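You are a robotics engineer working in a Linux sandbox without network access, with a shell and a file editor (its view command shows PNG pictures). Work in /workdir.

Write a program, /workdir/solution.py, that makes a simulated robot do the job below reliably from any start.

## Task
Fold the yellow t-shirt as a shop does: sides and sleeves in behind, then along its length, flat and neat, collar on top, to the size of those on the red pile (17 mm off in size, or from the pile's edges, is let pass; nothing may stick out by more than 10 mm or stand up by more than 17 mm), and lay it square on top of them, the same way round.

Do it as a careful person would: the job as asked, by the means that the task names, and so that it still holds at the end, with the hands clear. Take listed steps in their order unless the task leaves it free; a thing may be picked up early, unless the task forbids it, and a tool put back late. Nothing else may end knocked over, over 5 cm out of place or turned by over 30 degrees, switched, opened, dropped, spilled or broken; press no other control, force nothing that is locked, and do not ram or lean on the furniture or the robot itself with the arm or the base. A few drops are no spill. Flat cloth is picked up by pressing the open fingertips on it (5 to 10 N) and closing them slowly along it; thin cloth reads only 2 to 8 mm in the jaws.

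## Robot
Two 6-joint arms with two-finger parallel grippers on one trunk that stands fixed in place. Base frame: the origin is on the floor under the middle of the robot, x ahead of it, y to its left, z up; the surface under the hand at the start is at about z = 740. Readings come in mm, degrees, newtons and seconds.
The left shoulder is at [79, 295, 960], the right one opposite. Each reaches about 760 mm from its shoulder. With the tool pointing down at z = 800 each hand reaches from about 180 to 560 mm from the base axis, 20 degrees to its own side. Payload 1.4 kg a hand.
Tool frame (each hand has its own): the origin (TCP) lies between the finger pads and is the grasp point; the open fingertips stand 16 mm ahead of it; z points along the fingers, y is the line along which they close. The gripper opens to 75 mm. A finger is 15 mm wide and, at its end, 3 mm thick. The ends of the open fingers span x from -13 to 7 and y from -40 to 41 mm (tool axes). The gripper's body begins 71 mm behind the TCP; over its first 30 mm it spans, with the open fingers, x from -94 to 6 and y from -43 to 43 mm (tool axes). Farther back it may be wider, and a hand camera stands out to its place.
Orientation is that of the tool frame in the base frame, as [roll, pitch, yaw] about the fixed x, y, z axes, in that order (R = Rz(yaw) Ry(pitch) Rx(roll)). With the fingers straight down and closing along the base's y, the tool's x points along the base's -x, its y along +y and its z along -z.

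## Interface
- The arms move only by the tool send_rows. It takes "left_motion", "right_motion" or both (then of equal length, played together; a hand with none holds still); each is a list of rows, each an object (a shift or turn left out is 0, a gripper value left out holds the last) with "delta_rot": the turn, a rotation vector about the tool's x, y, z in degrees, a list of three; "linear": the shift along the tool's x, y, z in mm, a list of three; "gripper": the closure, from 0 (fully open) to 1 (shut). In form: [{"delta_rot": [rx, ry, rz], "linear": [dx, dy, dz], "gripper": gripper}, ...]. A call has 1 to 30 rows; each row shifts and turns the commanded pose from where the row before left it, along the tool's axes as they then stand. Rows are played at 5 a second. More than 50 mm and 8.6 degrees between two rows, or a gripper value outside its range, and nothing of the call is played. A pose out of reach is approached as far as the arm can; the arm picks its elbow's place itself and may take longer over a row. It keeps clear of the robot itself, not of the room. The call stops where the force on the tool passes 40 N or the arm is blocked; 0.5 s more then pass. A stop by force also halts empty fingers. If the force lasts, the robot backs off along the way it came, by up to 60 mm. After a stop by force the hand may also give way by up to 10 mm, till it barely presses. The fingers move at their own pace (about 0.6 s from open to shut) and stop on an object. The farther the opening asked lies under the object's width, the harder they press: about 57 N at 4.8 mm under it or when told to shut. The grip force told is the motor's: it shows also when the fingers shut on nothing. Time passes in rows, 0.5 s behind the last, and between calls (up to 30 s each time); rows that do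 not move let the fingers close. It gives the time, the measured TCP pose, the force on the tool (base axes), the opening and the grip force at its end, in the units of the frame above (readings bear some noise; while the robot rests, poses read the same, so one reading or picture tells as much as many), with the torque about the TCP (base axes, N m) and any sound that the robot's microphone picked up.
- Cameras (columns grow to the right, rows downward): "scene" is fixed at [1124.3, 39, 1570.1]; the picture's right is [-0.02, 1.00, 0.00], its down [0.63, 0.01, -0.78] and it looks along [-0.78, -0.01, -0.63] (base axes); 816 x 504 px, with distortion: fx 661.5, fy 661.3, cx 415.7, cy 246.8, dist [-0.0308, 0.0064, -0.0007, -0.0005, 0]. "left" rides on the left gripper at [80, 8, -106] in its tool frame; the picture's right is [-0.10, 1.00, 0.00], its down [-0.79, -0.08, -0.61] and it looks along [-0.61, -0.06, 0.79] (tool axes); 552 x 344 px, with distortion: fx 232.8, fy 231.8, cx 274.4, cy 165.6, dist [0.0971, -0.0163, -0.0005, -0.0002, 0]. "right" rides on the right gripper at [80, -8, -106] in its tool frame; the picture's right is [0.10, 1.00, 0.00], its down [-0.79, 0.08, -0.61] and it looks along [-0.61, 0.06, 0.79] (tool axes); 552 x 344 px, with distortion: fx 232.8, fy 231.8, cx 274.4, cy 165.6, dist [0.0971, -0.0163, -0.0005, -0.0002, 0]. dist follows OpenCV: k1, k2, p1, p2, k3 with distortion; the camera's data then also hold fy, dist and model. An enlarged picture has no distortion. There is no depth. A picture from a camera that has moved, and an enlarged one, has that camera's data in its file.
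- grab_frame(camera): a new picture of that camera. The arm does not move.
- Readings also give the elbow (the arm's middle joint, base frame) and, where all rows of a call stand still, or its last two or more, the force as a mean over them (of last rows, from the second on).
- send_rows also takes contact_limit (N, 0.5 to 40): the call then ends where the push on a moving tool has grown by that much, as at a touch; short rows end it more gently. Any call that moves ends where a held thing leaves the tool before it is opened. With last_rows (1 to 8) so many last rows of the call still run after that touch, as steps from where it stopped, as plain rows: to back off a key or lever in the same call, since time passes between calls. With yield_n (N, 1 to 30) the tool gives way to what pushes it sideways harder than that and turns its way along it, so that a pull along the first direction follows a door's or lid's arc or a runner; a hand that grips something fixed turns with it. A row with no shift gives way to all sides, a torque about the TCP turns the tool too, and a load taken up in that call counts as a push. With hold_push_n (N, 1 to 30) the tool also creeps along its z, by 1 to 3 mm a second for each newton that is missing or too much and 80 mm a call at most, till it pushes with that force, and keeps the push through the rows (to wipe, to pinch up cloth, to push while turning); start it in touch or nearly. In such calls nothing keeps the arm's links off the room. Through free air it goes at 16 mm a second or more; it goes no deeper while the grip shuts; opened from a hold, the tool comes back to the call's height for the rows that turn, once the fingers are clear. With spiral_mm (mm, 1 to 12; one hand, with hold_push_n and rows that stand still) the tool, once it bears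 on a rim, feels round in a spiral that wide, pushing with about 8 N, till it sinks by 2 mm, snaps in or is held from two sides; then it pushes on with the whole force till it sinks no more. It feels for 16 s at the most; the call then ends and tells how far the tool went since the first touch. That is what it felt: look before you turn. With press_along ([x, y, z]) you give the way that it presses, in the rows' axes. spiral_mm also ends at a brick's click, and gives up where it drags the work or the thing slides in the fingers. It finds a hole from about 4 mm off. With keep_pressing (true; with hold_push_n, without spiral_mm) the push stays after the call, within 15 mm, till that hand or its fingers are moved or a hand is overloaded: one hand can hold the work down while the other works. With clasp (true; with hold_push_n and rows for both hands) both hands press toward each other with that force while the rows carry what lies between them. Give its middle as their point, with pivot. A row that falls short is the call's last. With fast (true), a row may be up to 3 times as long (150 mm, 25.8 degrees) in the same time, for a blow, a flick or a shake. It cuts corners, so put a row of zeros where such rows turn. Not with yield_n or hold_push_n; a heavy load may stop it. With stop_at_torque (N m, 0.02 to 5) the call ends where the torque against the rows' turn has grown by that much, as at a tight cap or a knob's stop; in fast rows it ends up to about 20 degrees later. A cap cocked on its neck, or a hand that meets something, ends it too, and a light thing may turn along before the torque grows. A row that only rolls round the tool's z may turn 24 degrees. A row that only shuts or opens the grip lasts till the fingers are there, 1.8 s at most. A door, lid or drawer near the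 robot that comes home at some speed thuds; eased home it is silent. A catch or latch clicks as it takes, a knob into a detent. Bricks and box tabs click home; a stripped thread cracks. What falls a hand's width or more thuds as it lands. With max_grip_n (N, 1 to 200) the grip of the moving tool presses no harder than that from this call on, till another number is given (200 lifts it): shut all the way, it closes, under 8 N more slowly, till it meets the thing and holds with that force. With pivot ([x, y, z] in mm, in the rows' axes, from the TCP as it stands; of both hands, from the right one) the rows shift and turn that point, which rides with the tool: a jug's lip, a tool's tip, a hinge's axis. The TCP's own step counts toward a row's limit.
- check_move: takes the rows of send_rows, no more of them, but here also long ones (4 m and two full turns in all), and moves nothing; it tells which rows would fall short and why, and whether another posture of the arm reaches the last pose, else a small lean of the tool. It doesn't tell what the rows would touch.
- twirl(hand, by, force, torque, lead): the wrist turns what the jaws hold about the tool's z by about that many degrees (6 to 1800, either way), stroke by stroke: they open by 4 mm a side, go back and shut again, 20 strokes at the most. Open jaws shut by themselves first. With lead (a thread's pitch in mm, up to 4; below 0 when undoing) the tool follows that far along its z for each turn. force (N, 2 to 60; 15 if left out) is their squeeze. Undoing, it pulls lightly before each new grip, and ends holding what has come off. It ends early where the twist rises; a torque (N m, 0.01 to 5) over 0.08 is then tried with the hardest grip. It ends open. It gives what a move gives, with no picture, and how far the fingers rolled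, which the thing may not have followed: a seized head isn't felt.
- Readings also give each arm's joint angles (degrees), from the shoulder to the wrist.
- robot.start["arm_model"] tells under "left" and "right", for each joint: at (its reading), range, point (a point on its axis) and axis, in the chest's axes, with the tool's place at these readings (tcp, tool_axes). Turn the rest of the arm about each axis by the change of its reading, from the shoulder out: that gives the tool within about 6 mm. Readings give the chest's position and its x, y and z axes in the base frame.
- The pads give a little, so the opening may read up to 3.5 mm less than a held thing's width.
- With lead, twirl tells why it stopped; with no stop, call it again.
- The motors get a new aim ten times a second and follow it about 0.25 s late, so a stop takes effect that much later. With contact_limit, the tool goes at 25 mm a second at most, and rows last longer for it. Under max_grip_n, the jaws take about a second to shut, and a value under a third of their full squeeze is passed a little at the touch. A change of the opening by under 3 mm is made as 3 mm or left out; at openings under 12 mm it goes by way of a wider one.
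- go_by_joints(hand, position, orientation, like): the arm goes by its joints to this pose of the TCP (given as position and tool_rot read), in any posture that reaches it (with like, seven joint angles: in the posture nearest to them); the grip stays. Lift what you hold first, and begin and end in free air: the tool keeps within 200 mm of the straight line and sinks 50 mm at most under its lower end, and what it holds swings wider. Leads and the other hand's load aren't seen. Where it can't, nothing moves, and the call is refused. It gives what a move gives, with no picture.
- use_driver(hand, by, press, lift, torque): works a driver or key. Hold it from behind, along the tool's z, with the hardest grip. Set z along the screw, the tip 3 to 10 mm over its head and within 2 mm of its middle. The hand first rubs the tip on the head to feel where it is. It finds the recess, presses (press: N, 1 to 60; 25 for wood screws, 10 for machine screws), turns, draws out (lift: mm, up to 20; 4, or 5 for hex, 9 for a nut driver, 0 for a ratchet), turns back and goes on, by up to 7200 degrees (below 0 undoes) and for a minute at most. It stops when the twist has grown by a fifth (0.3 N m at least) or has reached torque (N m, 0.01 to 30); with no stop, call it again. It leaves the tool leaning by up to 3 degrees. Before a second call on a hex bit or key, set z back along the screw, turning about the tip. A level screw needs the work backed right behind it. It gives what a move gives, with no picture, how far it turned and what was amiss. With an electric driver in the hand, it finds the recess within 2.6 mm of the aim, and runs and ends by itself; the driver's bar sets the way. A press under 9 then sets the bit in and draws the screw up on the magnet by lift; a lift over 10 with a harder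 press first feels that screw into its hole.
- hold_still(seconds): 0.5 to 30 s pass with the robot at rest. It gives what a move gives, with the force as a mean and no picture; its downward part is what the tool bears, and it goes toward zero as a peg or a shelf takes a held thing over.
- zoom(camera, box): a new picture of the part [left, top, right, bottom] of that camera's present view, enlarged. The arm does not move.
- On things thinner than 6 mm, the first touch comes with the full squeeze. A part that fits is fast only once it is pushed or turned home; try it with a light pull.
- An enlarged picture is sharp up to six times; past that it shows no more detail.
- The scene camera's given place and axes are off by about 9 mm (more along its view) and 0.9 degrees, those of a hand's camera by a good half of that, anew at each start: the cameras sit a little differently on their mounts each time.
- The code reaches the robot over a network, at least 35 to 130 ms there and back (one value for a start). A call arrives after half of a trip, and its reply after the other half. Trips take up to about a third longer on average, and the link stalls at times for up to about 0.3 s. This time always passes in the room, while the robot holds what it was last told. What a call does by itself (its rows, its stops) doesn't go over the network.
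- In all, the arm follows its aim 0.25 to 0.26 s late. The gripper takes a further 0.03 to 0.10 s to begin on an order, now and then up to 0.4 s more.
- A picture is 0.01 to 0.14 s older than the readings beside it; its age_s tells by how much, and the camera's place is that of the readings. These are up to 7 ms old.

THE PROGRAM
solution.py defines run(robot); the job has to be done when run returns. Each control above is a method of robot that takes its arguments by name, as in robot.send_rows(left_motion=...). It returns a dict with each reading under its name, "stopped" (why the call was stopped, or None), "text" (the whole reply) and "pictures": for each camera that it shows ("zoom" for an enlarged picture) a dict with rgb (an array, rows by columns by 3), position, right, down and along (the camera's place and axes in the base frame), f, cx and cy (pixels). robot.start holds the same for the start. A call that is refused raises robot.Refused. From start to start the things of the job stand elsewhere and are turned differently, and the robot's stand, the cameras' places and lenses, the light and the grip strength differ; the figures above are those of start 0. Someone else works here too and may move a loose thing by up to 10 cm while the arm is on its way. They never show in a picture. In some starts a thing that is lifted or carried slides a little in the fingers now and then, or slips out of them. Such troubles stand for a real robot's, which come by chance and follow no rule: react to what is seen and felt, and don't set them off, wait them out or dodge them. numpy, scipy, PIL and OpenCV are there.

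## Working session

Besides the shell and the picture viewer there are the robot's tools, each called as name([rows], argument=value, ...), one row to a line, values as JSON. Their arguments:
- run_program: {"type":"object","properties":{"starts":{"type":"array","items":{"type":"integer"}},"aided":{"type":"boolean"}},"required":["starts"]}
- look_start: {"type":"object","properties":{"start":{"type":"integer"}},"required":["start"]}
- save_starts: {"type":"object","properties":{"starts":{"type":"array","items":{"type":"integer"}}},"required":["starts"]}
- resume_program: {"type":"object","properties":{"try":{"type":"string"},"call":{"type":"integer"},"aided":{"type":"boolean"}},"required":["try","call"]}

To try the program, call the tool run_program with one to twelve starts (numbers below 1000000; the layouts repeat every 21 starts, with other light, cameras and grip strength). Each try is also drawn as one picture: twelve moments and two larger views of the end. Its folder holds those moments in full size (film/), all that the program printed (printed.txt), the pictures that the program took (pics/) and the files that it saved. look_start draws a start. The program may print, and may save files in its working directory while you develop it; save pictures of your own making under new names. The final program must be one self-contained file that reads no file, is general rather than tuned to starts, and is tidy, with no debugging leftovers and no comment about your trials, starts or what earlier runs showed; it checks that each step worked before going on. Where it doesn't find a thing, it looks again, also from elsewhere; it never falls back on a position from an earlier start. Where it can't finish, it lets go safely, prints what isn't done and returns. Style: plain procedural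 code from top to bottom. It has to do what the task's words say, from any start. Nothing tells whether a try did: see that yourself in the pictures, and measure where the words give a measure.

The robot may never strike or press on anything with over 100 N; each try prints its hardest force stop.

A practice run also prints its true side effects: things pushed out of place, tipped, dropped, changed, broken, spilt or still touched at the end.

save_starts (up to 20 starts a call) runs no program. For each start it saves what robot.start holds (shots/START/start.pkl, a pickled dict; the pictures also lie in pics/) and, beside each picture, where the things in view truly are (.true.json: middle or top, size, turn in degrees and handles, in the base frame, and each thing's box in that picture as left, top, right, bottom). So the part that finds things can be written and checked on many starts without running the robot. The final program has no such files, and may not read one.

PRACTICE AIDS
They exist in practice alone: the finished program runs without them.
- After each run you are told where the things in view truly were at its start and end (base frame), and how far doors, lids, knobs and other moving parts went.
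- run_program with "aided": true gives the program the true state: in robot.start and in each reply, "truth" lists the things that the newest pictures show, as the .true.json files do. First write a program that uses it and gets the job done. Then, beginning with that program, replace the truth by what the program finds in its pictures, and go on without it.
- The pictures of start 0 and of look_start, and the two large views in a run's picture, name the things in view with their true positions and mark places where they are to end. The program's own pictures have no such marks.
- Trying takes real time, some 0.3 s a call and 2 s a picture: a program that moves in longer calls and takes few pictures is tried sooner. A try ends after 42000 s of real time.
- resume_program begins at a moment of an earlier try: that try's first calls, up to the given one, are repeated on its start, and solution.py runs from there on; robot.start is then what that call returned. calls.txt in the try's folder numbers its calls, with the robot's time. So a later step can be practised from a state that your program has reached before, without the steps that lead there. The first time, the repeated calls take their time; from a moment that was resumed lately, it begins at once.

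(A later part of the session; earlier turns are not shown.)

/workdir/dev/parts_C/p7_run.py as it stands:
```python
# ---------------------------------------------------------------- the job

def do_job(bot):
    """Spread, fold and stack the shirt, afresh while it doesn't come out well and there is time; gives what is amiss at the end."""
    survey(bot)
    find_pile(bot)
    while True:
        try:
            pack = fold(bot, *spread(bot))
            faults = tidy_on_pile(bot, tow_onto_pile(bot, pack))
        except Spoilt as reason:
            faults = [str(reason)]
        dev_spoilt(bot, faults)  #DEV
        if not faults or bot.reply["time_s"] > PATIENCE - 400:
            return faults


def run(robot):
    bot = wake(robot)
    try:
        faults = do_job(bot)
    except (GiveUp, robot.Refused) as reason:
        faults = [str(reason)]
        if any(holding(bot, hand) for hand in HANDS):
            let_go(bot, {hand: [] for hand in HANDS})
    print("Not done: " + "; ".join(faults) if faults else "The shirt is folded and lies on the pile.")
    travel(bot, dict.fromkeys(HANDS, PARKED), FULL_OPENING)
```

```bash
cd /workdir/dev; cat parts/p5_fold.py
```

```text
# ---------------------------------------------------------------- folding

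SIDE_GRIPS = np.array([[-140.0, 190], [-420, 145]])       # about where a sleeve and the hem are pinched
SIDE_SLACK = np.array([48.0, 32])                        # so much of the flap goes into its bend, there
COLLAR_GRIPS = mirrored([SHIRT_LENGTH / 2 - 17, 64])     # from the middle of the strip
SPREADING = 13.0                                         # by so much the folded shirt widens as it settles
DRAG = 200.0                                             # so far the hem follows when the collar is lifted
ONE_HANDED = 6.0                                         # the handicap of a fold by one hand


def flat_arc(start, end, level):
    """The way of a hand that turns a flap over without pulling at the cloth that lies."""
    share = np.linspace(0, 1, 9)
    heights = (22 if length(end - start) < 380 else 28) * share + (10 + 0.3 * length(end - start)) * np.sin(np.pi * share)
    return at_height(start + (end - start) * (1 - np.cos(np.pi * share[:, None])) / 2, level + heights)


def steep_arc(start, end, level):
    """The way of a hand that lifts the end of a strip straight up, which draws the rest along, and lays it back over that."""
    share = np.array([0, 0, 0, 0, 0, 0.04, 0.14, 0.43, 0.72, 0.91, 1])
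    return at_height(start + (end - start) * share[:, None], level + np.array([0, 70, 150, 220, 275, 235, 190, 135, 80, 45, 28]))


def plan_pull(bot, pose, grips, ends, arc, combs):
    """The move that pinches at one or two grips and turns the cloth over in an arc to these ends, all in the frame of a pose.

    Each of `combs` tells how far the opened fingers go on and up, to lay the flap's edge flat.
    """
    starts, ends = to_table(pose, grips), to_table(pose, ends)
    way = unit((ends - starts).mean(0))
    tracks = [arc(start, end, bot.table_z) for start, end in zip(starts, ends)]
    move = easiest(plan_move(bot, dict(zip(hands, tracks)), dict.fromkeys(hands, bearing(way)), np.zeros(len(tracks[0])), (30, 25),
                             {hand: np.r_[on * way, up] for hand, (on, up) in zip(hands, combs)}) for hands in (HANDS, HANDS[::-1]))
    move.follows = np.eye(2) - 2 * np.outer(way, way)
    return move


def pull_cost(bot, poses, grips, ends):
    """Roughly how hard that move is at each of many poses."""
    way = unit(np.mean(ends - grips, 0))
    costs = []
    for hands in (HANDS, HANDS[::-1]):
        places = dict(zip(hands, np.moveaxis(placed(poses, ends + 20 * way), 1, 0)))
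        costs.append(pinching_cost(bot, hands, poses, grips, bearing(way))
                     + ease(pair_room(bot, places) + 30, *(laying_room(bot, hand, places[hand]) for hand in places)))
    return np.min(costs, 0)


def side_cost(bot, poses, side, part=slice(None)):
    ends = SIDE_GRIPS * [1, -1] + np.outer(bot.pile.size[1] + SIDE_SLACK - 15, [0, 1])
    return pull_cost(bot, poses, SIDE_GRIPS[part] * [1, side], ends[part] * [1, side])


def one_handed_side_cost(bot, poses, side):
    return side_cost(bot, poses, side, [0]) + side_cost(bot, poses, side, [1])


def collar_grips(strip, pose, inset):
    """Places just inside the strip's end beside the two corners of its collar, in its frame; so little of the end is left free to curl."""
    rim = from_table(pose, strip.outline)
    corners = np.array([rim[np.argmax(rim[:, 0] + 0.15 * side * rim[:, 1] - 1000 * (side * rim[:, 1] < 10))] for side in (1, -1)])
    corners[:, 1] = corners[:, 1].mean() + np.maximum(np.ptp(corners[:, 1]) / 2, 69) * np.array([1, -1])
    return grips_near(strip, pose, corners - [inset, 0], inset)


def collar_ends(bot, grips, strip_length):
    """Where grips at the shoulders of the strip, given from its middle, go when it is folded along its length."""
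    return grips * [-1, 1] + [strip_length - 2 * (bot.pile.size[0] + 3) + DRAG, 0]


def pack_after(bot, strips):
    """The poses of the pack that strips with their middles at these poses give."""
    return moved(strips, SHIRT_LENGTH / 2 - 1.5 * bot.pile.size[0] - 12 + DRAG, 0, 180)


def pack_price(bot, packs):
    """What it adds to the work that the pack lies at these poses; it can be slid, and turned a little, at a price."""
    aside = from_table(bot.pile.pose, packs[:, :2])[:, 1]
    sliding = 1.5 + np.abs(wrap(packs[:, 2] - bot.pile.pose[2])) / 45 + np.clip(210 - np.abs(aside), 0, 90) / 30
    return ease(lying_room(bot, placed(packs, np.vstack([corners_of(bot.pile.size), [0, 0]])))) + np.minimum(0.4 * tow_cost(bot, packs), sliding)


def length_cost(bot, strips, grips=COLLAR_GRIPS):
    """Roughly how hard it is to fold strips at these poses along their length and to bring the pack to the pile."""
    return pull_cost(bot, strips, grips, collar_ends(bot, grips, SHIRT_LENGTH)) + pack_price(bot, pack_after(bot, strips))


def strip_price(bot, poses):
    """What it adds to the work that the shirt lies at these poses when its sides are in; it can be slid, at a price."""
    return np.minimum(0.3 * length_cost(bot, moved(poses, -SHIRT_LENGTH / 2)), 2 + np.abs(wrap(poses[:, 2] - bot.pile.pose[2] - 180)) / 120)


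def folding_cost(bot, poses):
    """How hard it is to fold a shirt that lies flat at these poses: by two hands, or where it lies by one."""
    sides = [side_cost(bot, poses, side) for side in (1, -1)]
    alone = sum(one_handed_side_cost(bot, poses, side) for side in (1, -1))
    return np.minimum(np.minimum(*sides) + 0.6 * np.minimum(np.maximum(*sides), 4), ONE_HANDED + 0.5 * alone) + strip_price(bot, poses)


def through_neck(shirt, pose):
    """The pose of a flat shirt, turned about the middle of the hem so that its axis runs through the middle of the neck."""
    neck = from_table(pose, find_neck(shirt)[1][:2])
    swing = np.degrees(neck[1] / SHIRT_LENGTH) if length(neck) < 28 else 0
    return moved(moved(pose, -SHIRT_LENGTH, 0, swing), SHIRT_LENGTH)


def folded_edge(bot, shirt, pose, side):
    """The straight edge on one side of a shirt, as the pose of its point beside the collar."""
    x, y = from_table(pose, shirt.outline).T
    on_edge = (side * y > 20) & (x > 25 - SHIRT_LENGTH) & (x < -45)
    if on_edge.sum() > 40:
        slope, offset = np.polyfit(x[on_edge], y[on_edge], 1)
        dev_say("edge", side, "at collar %.0f hem %.0f" % (side * offset, side * (offset - 430 * slope)), "rough %.1f" % np.abs(y[on_edge] - slope * x[on_edge] - offset).max())  #DEV
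        if np.std(y[on_edge] - slope * x[on_edge]) < 8 and abs(slope) < 0.1 and abs(side * (offset - 100 * slope) - (bot.pile.size[1] - SPREADING) / 2) < 25:
            return moved(pose, 0, offset, np.degrees(np.arctan(slope)))
    raise Spoilt("a side is not folded in straight")


def edge_beyond(bot, views, line, side, stretch=(-SHIRT_LENGTH, 0)):
    """By some views, how far a stretch of an edge that faces to one side lies beyond a line: its course at the hem and at the collar."""
    grid = np.moveaxis(np.mgrid[max(stretch[0], 15 - SHIRT_LENGTH):min(stretch[1], -40):8, -45:75], 0, -1)
    places = at_height(to_table(line, grid * [1, side]), bot.table_z + 7).astype(np.float32)
    points = []
    for view in views:
        bare, yellow, _ = np.moveaxis(seen_at(bot, view, view.masks, places) > 127, -1, 0)
        points.append(grid[:, :-14][yellow[:, :-14] & ~yellow[:, 1:-13] & bare[:, 6:-8] & bare[:, 14:]])
    x, y = np.vstack(points).T
    dev_edge(bot, side, x, y)  #DEV
    if len(x) < 8:
        return None
    return least_squares(lambda ends: np.r_[(np.interp(x, [-SHIRT_LENGTH, 0], ends) - y) / 5, np.diff(ends) / 15],
                         [np.median(y)] * 2, loss="cauchy").x


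def onto_line(bot, marks, line, side, other_edge):
    """The shifts of the hands, still holding a side's flap, that roll its fold onto a line; one hand minds only the part beside it."""
    views = [snap(bot, hand) for hand in marks]
    along = from_table(line, np.array(list(marks.values()))[:, :2])[:, 0]
    beyond = edge_beyond(bot, views, line, side, (along.min() - 90, along.max() + 90))
    if beyond is None:
        return {hand: mark - tip_now(bot, hand) - np.r_[12 * side * heading(line[2] + 90), 0] for hand, mark in marks.items()}
    opposite = None if other_edge is None else edge_beyond(bot, views, other_edge, -side)
    dev_say("   beyond", beyond, "opposite", opposite)  #DEV
    beyond = beyond + (0 if opposite is None else np.clip(opposite.mean(), -20, 20))
    pulls = np.clip(2 * np.interp(along, [-SHIRT_LENGTH, 0], beyond), -20, 40)
    return {hand: np.r_[-side * pull * heading(line[2] + 90), 0] for hand, pull in zip(marks, pulls)}


def find_unfolded(bot, pose, folded_side):
    """Look at a shirt that should lie flat near a pose, but for one folded side (0 for none)."""
    shirt = find_shirt(bot, to_table(pose, SHIRT_CORNERS), 5)
    pose = flat_pose(bot, shirt, pose, RIM_Y * folded_side < 55, 13)
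    if pose is None:
        raise Spoilt("the shirt no longer lies flat")
    return shirt, pose


def side_way(bot, grips, ends, opening, trim, outlook):
    """The two functions that try_move takes, for turning a side over at these grips; `outlook` prices what comes after it."""
    def plan_at(pose):
        move = plan_pull(bot, pose, grips, ends, flat_arc, [(25, 8 if x > -300 else -3) for x, _ in grips])
        move.kind, move.opening, move.trim = "side", opening, trim
        return move

    return lambda poses: pull_cost(bot, poses, grips, ends) + outlook(poses), plan_at


def side_grips(shirt, pose, side, line, misses):
    """Where to pinch a side's sleeve and hem, and where these go when it is folded on a line; in the shirt's frame."""
    grips = grips_near(shirt, pose, np.array([sleeve_tip(shirt, pose, side), HEM_CORNER * [1, side]]), 13 + 3 * misses)
    x, y = from_table(line, to_table(pose, grips)).T
    return grips, from_table(pose, to_table(line, np.c_[x, side * np.minimum(SIDE_SLACK, 0.6 * side * y) - y]))


def fold_rest(bot, pose, side, line, trim):
    """Turn over the hem's corner of a side whose sleeve is in, unless it has come along."""
    for misses in range(3):
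        grips, ends = side_grips(find_shirt(bot, to_table(pose, SHIRT_CORNERS), 5), pose, side, line, misses)
        dev_say("rest", grips, ends)  #DEV
        if side * (grips - ends)[1, 1] < 8:
            return
        move = side_way(bot, grips[1:], ends[1:], 26 + 5 * misses, trim, None)[1](pose)
        if move.strain < 5 * EASY and carry_out(bot, move):
            return
    raise Spoilt("a side is not folded in")


def fold_side(bot, shirt, pose, side, folded_side):
    """Fold one side in with its sleeve, by both hands at once or else bit by bit; gives the pose at which the shirt then lies."""
    def next_by_both(poses):
        return strip_price(bot, poses) if folded_side else 0.4 * np.minimum(side_cost(bot, poses, -side), 4)

    def next_by_one(poses):
        later = strip_price(bot, poses) + (0 if folded_side else np.minimum(0.3 * one_handed_side_cost(bot, poses, -side), 3))
        return side_cost(bot, poses, side, [1]) + later

    def trim(bot, marks):
        return onto_line(bot, marks, line, side, other_edge)

    misses, width = 0, bot.pile.size[1] - SPREADING
    for _ in range(8):
        other_edge = folded_edge(bot, shirt, pose, folded_side) if folded_side else None
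        line = moved(other_edge, 0, side * width, side * 0.7) if folded_side else moved(through_neck(shirt, pose), 0, side * width / 2)
        grips, ends = side_grips(shirt, pose, side, line, misses)
        dev_line(line, side)  #DEV
        move, pose = try_move(bot, shirt, pose, (4 * misses, *side_way(bot, grips, ends, 26 + 5 * misses, trim, next_by_both)),
                              (ONE_HANDED, *side_way(bot, grips[:1], ends[:1], 26 + 5 * misses, trim, next_by_one)))
        if move:
            if len(move.paths) == 1:
                fold_rest(bot, pose, side, line, trim)
            return pose
        misses += move is False
        shirt, pose = find_unfolded(bot, pose, folded_side)
    raise Spoilt("a side is not folded in")


def length_way(bot, grips, strip_length, opening):
    """The two functions that try_move takes, for folding the strip along its length by these grips."""
    def plan_at(pose):
        move = plan_pull(bot, pose, grips, collar_ends(bot, grips, strip_length), steep_arc if DRAG else flat_arc, [(28, -6)] * 2)
        move.kind, move.opening, move.trim = "length", opening, onto_marks
        move.strain += 0.5 * pack_price(bot, pack_after(bot, pose[None]))[0]
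        return move

    return lambda poses: length_cost(bot, poses, grips), plan_at


def fold_length(bot, pose):
    """Fold the collar end of the long strip, whose middle is near this pose, over its hem; gives the pose of the pack."""
    misses, wanted = 0, np.array([SHIRT_LENGTH, bot.pile.size[1] - SPREADING])
    for _ in range(8):
        strip = find_shirt(bot, to_table(pose, corners_of(wanted + 40)), 7)
        pose, size = measure_folded(strip, pose[2])
        dev_folded(bot, strip, pose, size)  #DEV
        if misses and size[0] < bot.pile.size[0] + 50:                   # the collar was dropped, but over the hem
            return moved(pose, 0, 0, 180)
        if (np.abs(size - wanted) > [45, 18]).any():
            raise Spoilt("the sides are not folded in to the pile's width")
        corners = collar_grips(strip, pose, 10 + 4 * misses)
        neck = grips_near(strip, pose, corners.mean(0)[None], 10 + 4 * misses)
        move, pose = try_move(bot, strip, pose, (0, *length_way(bot, corners, size[0], 32 + 4 * misses)),
                              (4 * ONE_HANDED, *length_way(bot, neck, size[0], 32 + 4 * misses)))
        if move:
            return pack_after(bot, pose)
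        misses += move is False
    raise Spoilt("the shirt is not folded along its length")


def fold(bot, shirt, pose):
    """Fold a shirt that lies flat and face down; gives the pose of the pack, which has the collar on top."""
    first = min((1, -1), key=lambda side: side_cost(bot, pose[None], side)[0])
    pose = fold_side(bot, shirt, pose, first, 0)
    shirt, pose = find_unfolded(bot, pose, first)
    pose = fold_side(bot, shirt, pose, -first, first)
    return fold_length(bot, moved(pose, -SHIRT_LENGTH / 2))
```

```bash
cd /workdir/dev; ./py show3.py 032 45 63 64 65 68 74 cols=8 && cp /workdir/view/a.png /workdir/view/a1.png; ./py show3.py 032 77 80 82 97 cols=8 && cp /workdir/view/a.png /workdir/view/a2.png; echo ok
```

```text
ok
```

```bash
cd /workdir/dev; cat parts/p6_pile.py parts/p7_run.py
```

```text
# ---------------------------------------------------------------- onto the pile

HIGHEST = PILE_HEIGHT / 2 + 17                           # above the pile, for any part of the pack
BITE = 9.0                                               # a pinch so near the pack's edge takes all its layers
ALL_LAYERS = 4.4                                         # the least opening at which the jaws hold them all
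# Places on the pack's rim by which it can be nudged, in halves of its size.
NUDGE_GRIPS = np.array([[-1, y] for y in (-0.75, -0.4, 0, 0.4, 0.75)] + [[x, y] for x in (-0.5, -0.1, 0.35) for y in (-1, 1)])


def find_pack(bot, pose, level):
    """Look at the folded shirt, which should lie on a level near a pose; gives it with its pose and its size."""
    seen = find_shirt(bot, to_table(pose, corners_of(bot.pile.size + 40)), level + 12 - bot.table_z)
    pack = whole_thickness(bot, seen, 1, level)
    pose, size = measure_folded(pack, pose[2])
    dev_folded(bot, pack, pose, size)  #DEV
    if (size - bot.pile.size > [28, 19]).any() or (size - bot.pile.size < [-45, -22]).any():
        raise Spoilt("the shirt is not folded to the pile's size")
    return pack, pose, size


def tow_grips(bot, poses):
    """Where packs at these poses have to be pinched, in their own frame, so that they follow straight to the pile."""
    ahead, aside = from_table(bot.pile.pose, poses[:, :2]).T
    return np.c_[-5 - 60 * ahead / np.maximum(np.abs(aside), 1), -np.sign(aside) * (bot.pile.size[1] / 2 - BITE)]


def tow_cost(bot, poses):
    """Roughly how hard it is to draw packs at these poses onto the pile. They should lie beside it, a little ahead."""
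    grips = tow_grips(bot, poses)
    starts, ends = moved(poses, grips[:, :1], grips[:, 1:])[:, :2], to_table(bot.pile.pose, grips)
    reach = np.min([ease(pinching_room(bot, hand, starts, poses[:, 2] + 90) + 15, 735 - length(ends - bot.arms[hand].root[:2]))
                    for hand in HANDS], 0)
    gap = np.abs(from_table(bot.pile.pose, poses[:, :2])[:, 1]) - bot.pile.size[1]
    return reach + ((grips[:, 0] + 40) / 20) ** 2 + ((gap - 55) / 50) ** 2 + (wrap(poses[:, 2] - bot.pile.pose[2]) / 5) ** 2


def plan_tow(bot, pose, grip, dip):
    """The move by which a hand draws the pack up onto the pile, with the pinched side lifted clear of the pile's edge.

    The outer finger dips to the table to get under the lowest layer. The pack creeps toward its collar and after the hand, which is allowed for.
    """
    start, end = to_table(pose, grip), to_table(bot.pile.pose, grip - [4, 7 * np.sign(grip[1])])
    total = max(length(end - start), 170)
    gone = np.r_[0, 0, np.linspace(15, total - 50, 6), total - np.array([31, 19, 7, 0])]
    heights = np.r_[-PILE_HEIGHT, -17, np.interp(gone[2:-4], [15, 55, 110, total - 50], [12, 42, 72, 85]), 81, 64, 42, 14]
    track = at_height(start + np.outer(gone / total, end - start), bot.pile.top + heights)
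    turns = wrap(bot.pile.pose[2] - pose[2]) * gone / total
    move = easiest(plan_move(bot, {hand: track}, {hand: pose[2] + 90 * np.sign(grip[1])}, turns, (12, 8), dip=dip) for hand in HANDS)
    move.kind, move.opening, move.force, move.follows, move.trim, move.grip = "tow", 54.0, 9.0, np.eye(2), onto_marks, grip
    move.strain += 0.7 * tow_cost(bot, pose[None])[0]
    return move


def tow_onto_pile(bot, pose):
    """Bring the pack, which lies near this pose, beside the pile and then onto it; gives where on it it was pinched."""
    find_pile(bot)
    misses = 0
    for _ in range(8):
        pack, pose, size = find_pack(bot, pose, bot.table_z)
        pose = moved(pose, max(bot.pile.size[0] - size[0], 0) / 2)       # a collar that is turned up falls back on the way

        def plan_at(at):
            grip = grips_near(pack, pose, tow_grips(bot, at[None]) * [1, 1.3], BITE + 4 + 3 * misses)[0]
            move = plan_tow(bot, at, grip, 13 + 4 * misses)
            move.thinnest = max(ALL_LAYERS - 0.25 * misses ** 2, THINNEST)
            return move

        move, goal = try_move(bot, pack, pose, (0, lambda poses: tow_cost(bot, poses), plan_at))
        if move:
            return move.grip
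        misses, pose = misses + (move is False), goal
    raise Spoilt("the folded shirt is not on the pile")


def plan_nudge(bot, pack, pose, size):
    """The short pull at its rim that brings the pack most nearly square on the pile; None if none helps.

    Drawn at a grip, the pack turns as a trailer does, once the slack is taken up.
    """
    corners = corners_of(size)
    wanted = from_table(pose, to_table(bot.pile.pose, corners)) - corners
    pulls = np.mgrid[-70:71:2, -70:71:2].reshape(2, -1).T.astype(float)
    options = []
    for grip, place in zip(grips_near(pack, pose, size / 2 * NUDGE_GRIPS, BITE), NUDGE_GRIPS):
        turns = (grip[0] * pulls[:, 1] - grip[1] * pulls[:, 0]) / (85 ** 2 + length(grip) ** 2)
        left = wanted - pulls[:, None] - turns[:, None, None] * ((corners - grip)[:, ::-1] * [-1, 1])
        errors = np.sqrt((left ** 2).sum(-1).mean(1)) + 1000 * (unit(pulls) @ unit(grip) < 0.2)
        options.append((errors.min(), grip, pulls[errors.argmin()], 0 if place[0] == -1 else 90))
    for error, grip, pull, across in sorted(options, key=lambda option: option[0]):
        if error < 0.8 * np.sqrt((wanted ** 2).sum(1).mean()) and off_pile(bot, to_table(pose, grip)) < -8:
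            start, end = to_table(pose, [grip, grip + pull + 5 * unit(pull)])
            move = plan_draw(bot, [start], [end], bot.pile.top, pose[2] + across, wrap(bot.pile.pose[2] - pose[2]))
            move.kind, move.opening, move.trim, move.grip = "nudge", 46.0, onto_marks, grip
            dev_say("nudge", grip, pull, "left %.1f" % error, "strain %.1f" % move.strain)  #DEV
            if move.strain < 2 * EASY:
                return move


def heights_of(bot, pack, pose):
    """Points of the pack on the pile with their heights above it: where the pattern of the cloth agrees between the views."""
    def blur(layers, width):
        return ndimage.gaussian_filter(layers, (0, width, width)[-layers.ndim:])

    grid = to_table(pose, np.moveaxis(np.mgrid[-130:131:2, -110:111:2], 0, -1))
    places = np.array([view.told[0] for view in pack.views])
    views = [view for i, view in enumerate(pack.views) if (length(places[:i] - places[i]) > 60).all()]
    lights = [np.log(view.rgb[..., :2].mean(-1, dtype=np.float32) + 4) for view in views]
    levels, agreement = np.arange(0, 71, 2.0), []
    for z in levels:
        points = at_height(grid, bot.pile.top + z).astype(np.float32)
        seen = np.array([seen_at(bot, view, view.masks, points)[..., 1] > 127 for view in views], np.float32)
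        light = seen * [seen_at(bot, view, light, points) for view, light in zip(views, lights)]
        pattern = seen * (blur(light, 0.7) / (blur(seen, 0.7) + 1e-6) - blur(light, 3) / (blur(seen, 3) + 1e-6))
        pattern /= np.sqrt(blur(pattern ** 2, 5) + 1e-5)
        agreement.append(blur(pattern.sum(0) ** 2 - (pattern ** 2).sum(0), 5) / (blur(seen.sum(0) ** 2 - seen.sum(0), 5) + 0.5))
    sure = (np.max(agreement, 0) > 0.4) & (map_value(pack.distance, grid) < -8)
    heights = levels[np.argmax(agreement, 0)]
    patches, _ = ndimage.label(sure & (ndimage.morphological_gradient(heights, 3) < 9))
    kept = (patches > 0) & (np.bincount(patches.ravel())[patches] > 400)
    return at_height(grid[kept], heights[kept])


def pat(bot, place):
    """Press the half-open fingertips on the pack near a place, with both well inside its rim."""
    x, y = from_table(bot.pile.pose, place)
    jaws = 90 if bot.pile.size[0] / 2 - abs(x) < bot.pile.size[1] / 2 - abs(y) else 0
    inside = bot.pile.size / 2 - 20 - 15 * heading(jaws)
    tip = at_height(to_table(bot.pile.pose, np.clip([x, y], -inside, inside)), bot.pile.top + 4)
    options = []
    for hand, arm in bot.arms.items():
        tools = stance_tools(arm, tip, STANCES)
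        q = joints_for(arm, tip + [0, 0, 1] * (np.abs(tools[:, 2, :2]) @ [7, 20])[:, None], tools)
        cost = (strain(bot, hand, q, arm_balls(bot.arms[OTHER[hand]], PARKED)) + 3 * (1 + tools[:, 2, 2]) + 12 * tools[:, 2, 1] ** 2
                + (wrap(bearing(tools[..., 1]) - bot.pile.pose[2] - jaws, 180) / 25) ** 2)
        options.append((cost.min(), hand, q[cost.argmin()]))
    cost, hand, q = min(options, key=lambda option: option[0])
    ways = cost < 3 * EASY and come_down(bot, {hand: [q]}, (45, 12), 40)
    dev_say("PAT", from_table(bot.pile.pose, place), hand, "cost %.1f" % cost, "lean %.0f" % np.degrees(np.arccos(-tip_pose(bot.arms[hand], q)[1][2, 2])))  #DEV
    if ways:
        play(bot, {hand: ways[hand] + [q] + [pushing(bot.arms[hand], q, [0, 0, -force]) for force in (3, 6, 6)]}, speed=200)
        regain_aim(bot)
        play(bot, backed_off(bot, {hand: joints_now(bot, hand)}, (1, 40, 110)), speed=np.array([200, 200, 400]))


def places_to_pat(points, pinched):
    """The highest few of these points of the pack, where they stand up, and those of the pinched places that aren't near them."""
    points, places = points[points[:, 2] > HIGHEST - 6], []
    while len(points) and len(places) < 3:
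        top = points[points[:, 2] >= points[:, 2].max() - 2, :2]
        places.append(top[length(top - top.mean(0)).argmin()])
        points = points[length(points[:, :2] - places[-1]) > 50]
    for place in pinched:
        if all(length(place - other) > 35 for other in places):
            places.append(place)
    return places


def off_corners(bot, pose, size):
    """How far the corners of a pack lie from those of the pile, at the most along or across it."""
    return np.abs(from_table(bot.pile.pose, to_table(pose, corners_of(size))) - corners_of(bot.pile.size)).max()


def faults_of(bot, pack, pose, size, points):
    """By how much the pack on the pile, of whose top these points are known, goes beyond each limit; below 0 within it."""
    corners = from_table(bot.pile.pose, to_table(pose, corners_of(size)))  #DEV
    red = np.all([colour_map(bot, pack.views, 2, z) for z in (bot.table_z + 5, bot.pile.top)], 0) & (pack.distance > 22)
    collar = shows_front(bot, pack, moved(pose, size[0] / 2 - 4), bot.pile.top + 15, True)
    dev_verdict(bot, pack, pose, size, points, corners, red)  #DEV
    return {"it is not of the pile's size": np.abs(size - bot.pile.size - [6, 2]).max() - 14,
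            "it is not square on the pile": max(off_corners(bot, pose, size) - 17, red.sum() / 50 - 8),
            "cloth sticks out": 1.5 * (off_box(from_table(pose, pack.outline), -size / 2, size / 2).max() - 10),
            "cloth stands up": np.sort(np.r_[np.zeros(20), points[:, 2]])[-20] - HIGHEST - 3,
            "the collar is not on top": -np.inf if collar else np.inf}


def tidy_on_pile(bot, grip):
    """Nudge the pack till it lies square on the pile, and pat it flat, also at this grip; gives its faults as they then are."""
    pinched, nudges, pats = [grip, *mirrored([bot.pile.size[0] / 2 - 15, 64])], 0, 0
    while True:
        pack, pose, size = find_pack(bot, bot.pile.pose, bot.pile.top)
        off = np.abs(from_table(bot.pile.pose, to_table(pose, corners_of(size))) - corners_of(size)).max()
        dev_say("ON PILE", from_table(bot.pile.pose, pose[:2]), "turn %.1f" % wrap(pose[2] - bot.pile.pose[2]), "size", size, "off %.1f" % off)  #DEV
        move = off > 7 and off_corners(bot, pose, size) > 13 and nudges < 6 and plan_nudge(bot, pack, pose, size)
        if move:
            carry_out(bot, move)
            pinched, nudges = [move.grip] + pinched, nudges + 1
            continue
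        points = heights_of(bot, pack, pose)
        dev_heights(bot, pose, points)  #DEV
        places = places_to_pat(points if pats < 2 else points[:0], [to_table(pose, grip) for grip in pinched])
        if not places:
            return faults_of(bot, pack, pose, size, points)
        for place in places:
            pat(bot, place)
        pinched, pats = [], pats + 1
# ---------------------------------------------------------------- the job

ROUND = 420.0                                            # seconds, about what it takes to do the job once


def do_job(bot):
    """Spread, fold and stack the shirt, afresh while it doesn't come out well and there is time; gives what is amiss at the end.

    The more time there is left, the farther within the limits the work has to be.
    """
    survey(bot)
    find_pile(bot)
    while True:
        try:
            pack = fold(bot, *spread(bot))
            faults = tidy_on_pile(bot, tow_onto_pile(bot, pack))
        except Spoilt as reason:
            faults = {str(reason): np.inf}
        rounds_left = (PATIENCE - bot.reply["time_s"]) // ROUND
        dev_spoilt(bot, faults, rounds_left)  #DEV
        if rounds_left < 1 or max(faults.values()) <= -min(rounds_left, 3):
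            return [fault for fault, excess in faults.items() if excess > 0]


def run(robot):
    bot = wake(robot)
    try:
        faults = do_job(bot)
    except (GiveUp, robot.Refused) as reason:
        faults = [str(reason)]
        if any(holding(bot, hand) for hand in HANDS):
            let_go(bot, {hand: [] for hand in HANDS})
    print("Not done: " + "; ".join(faults) if faults else "The shirt is folded and lies on the pile.")
    travel(bot, dict.fromkeys(HANDS, PARKED), FULL_OPENING)
```

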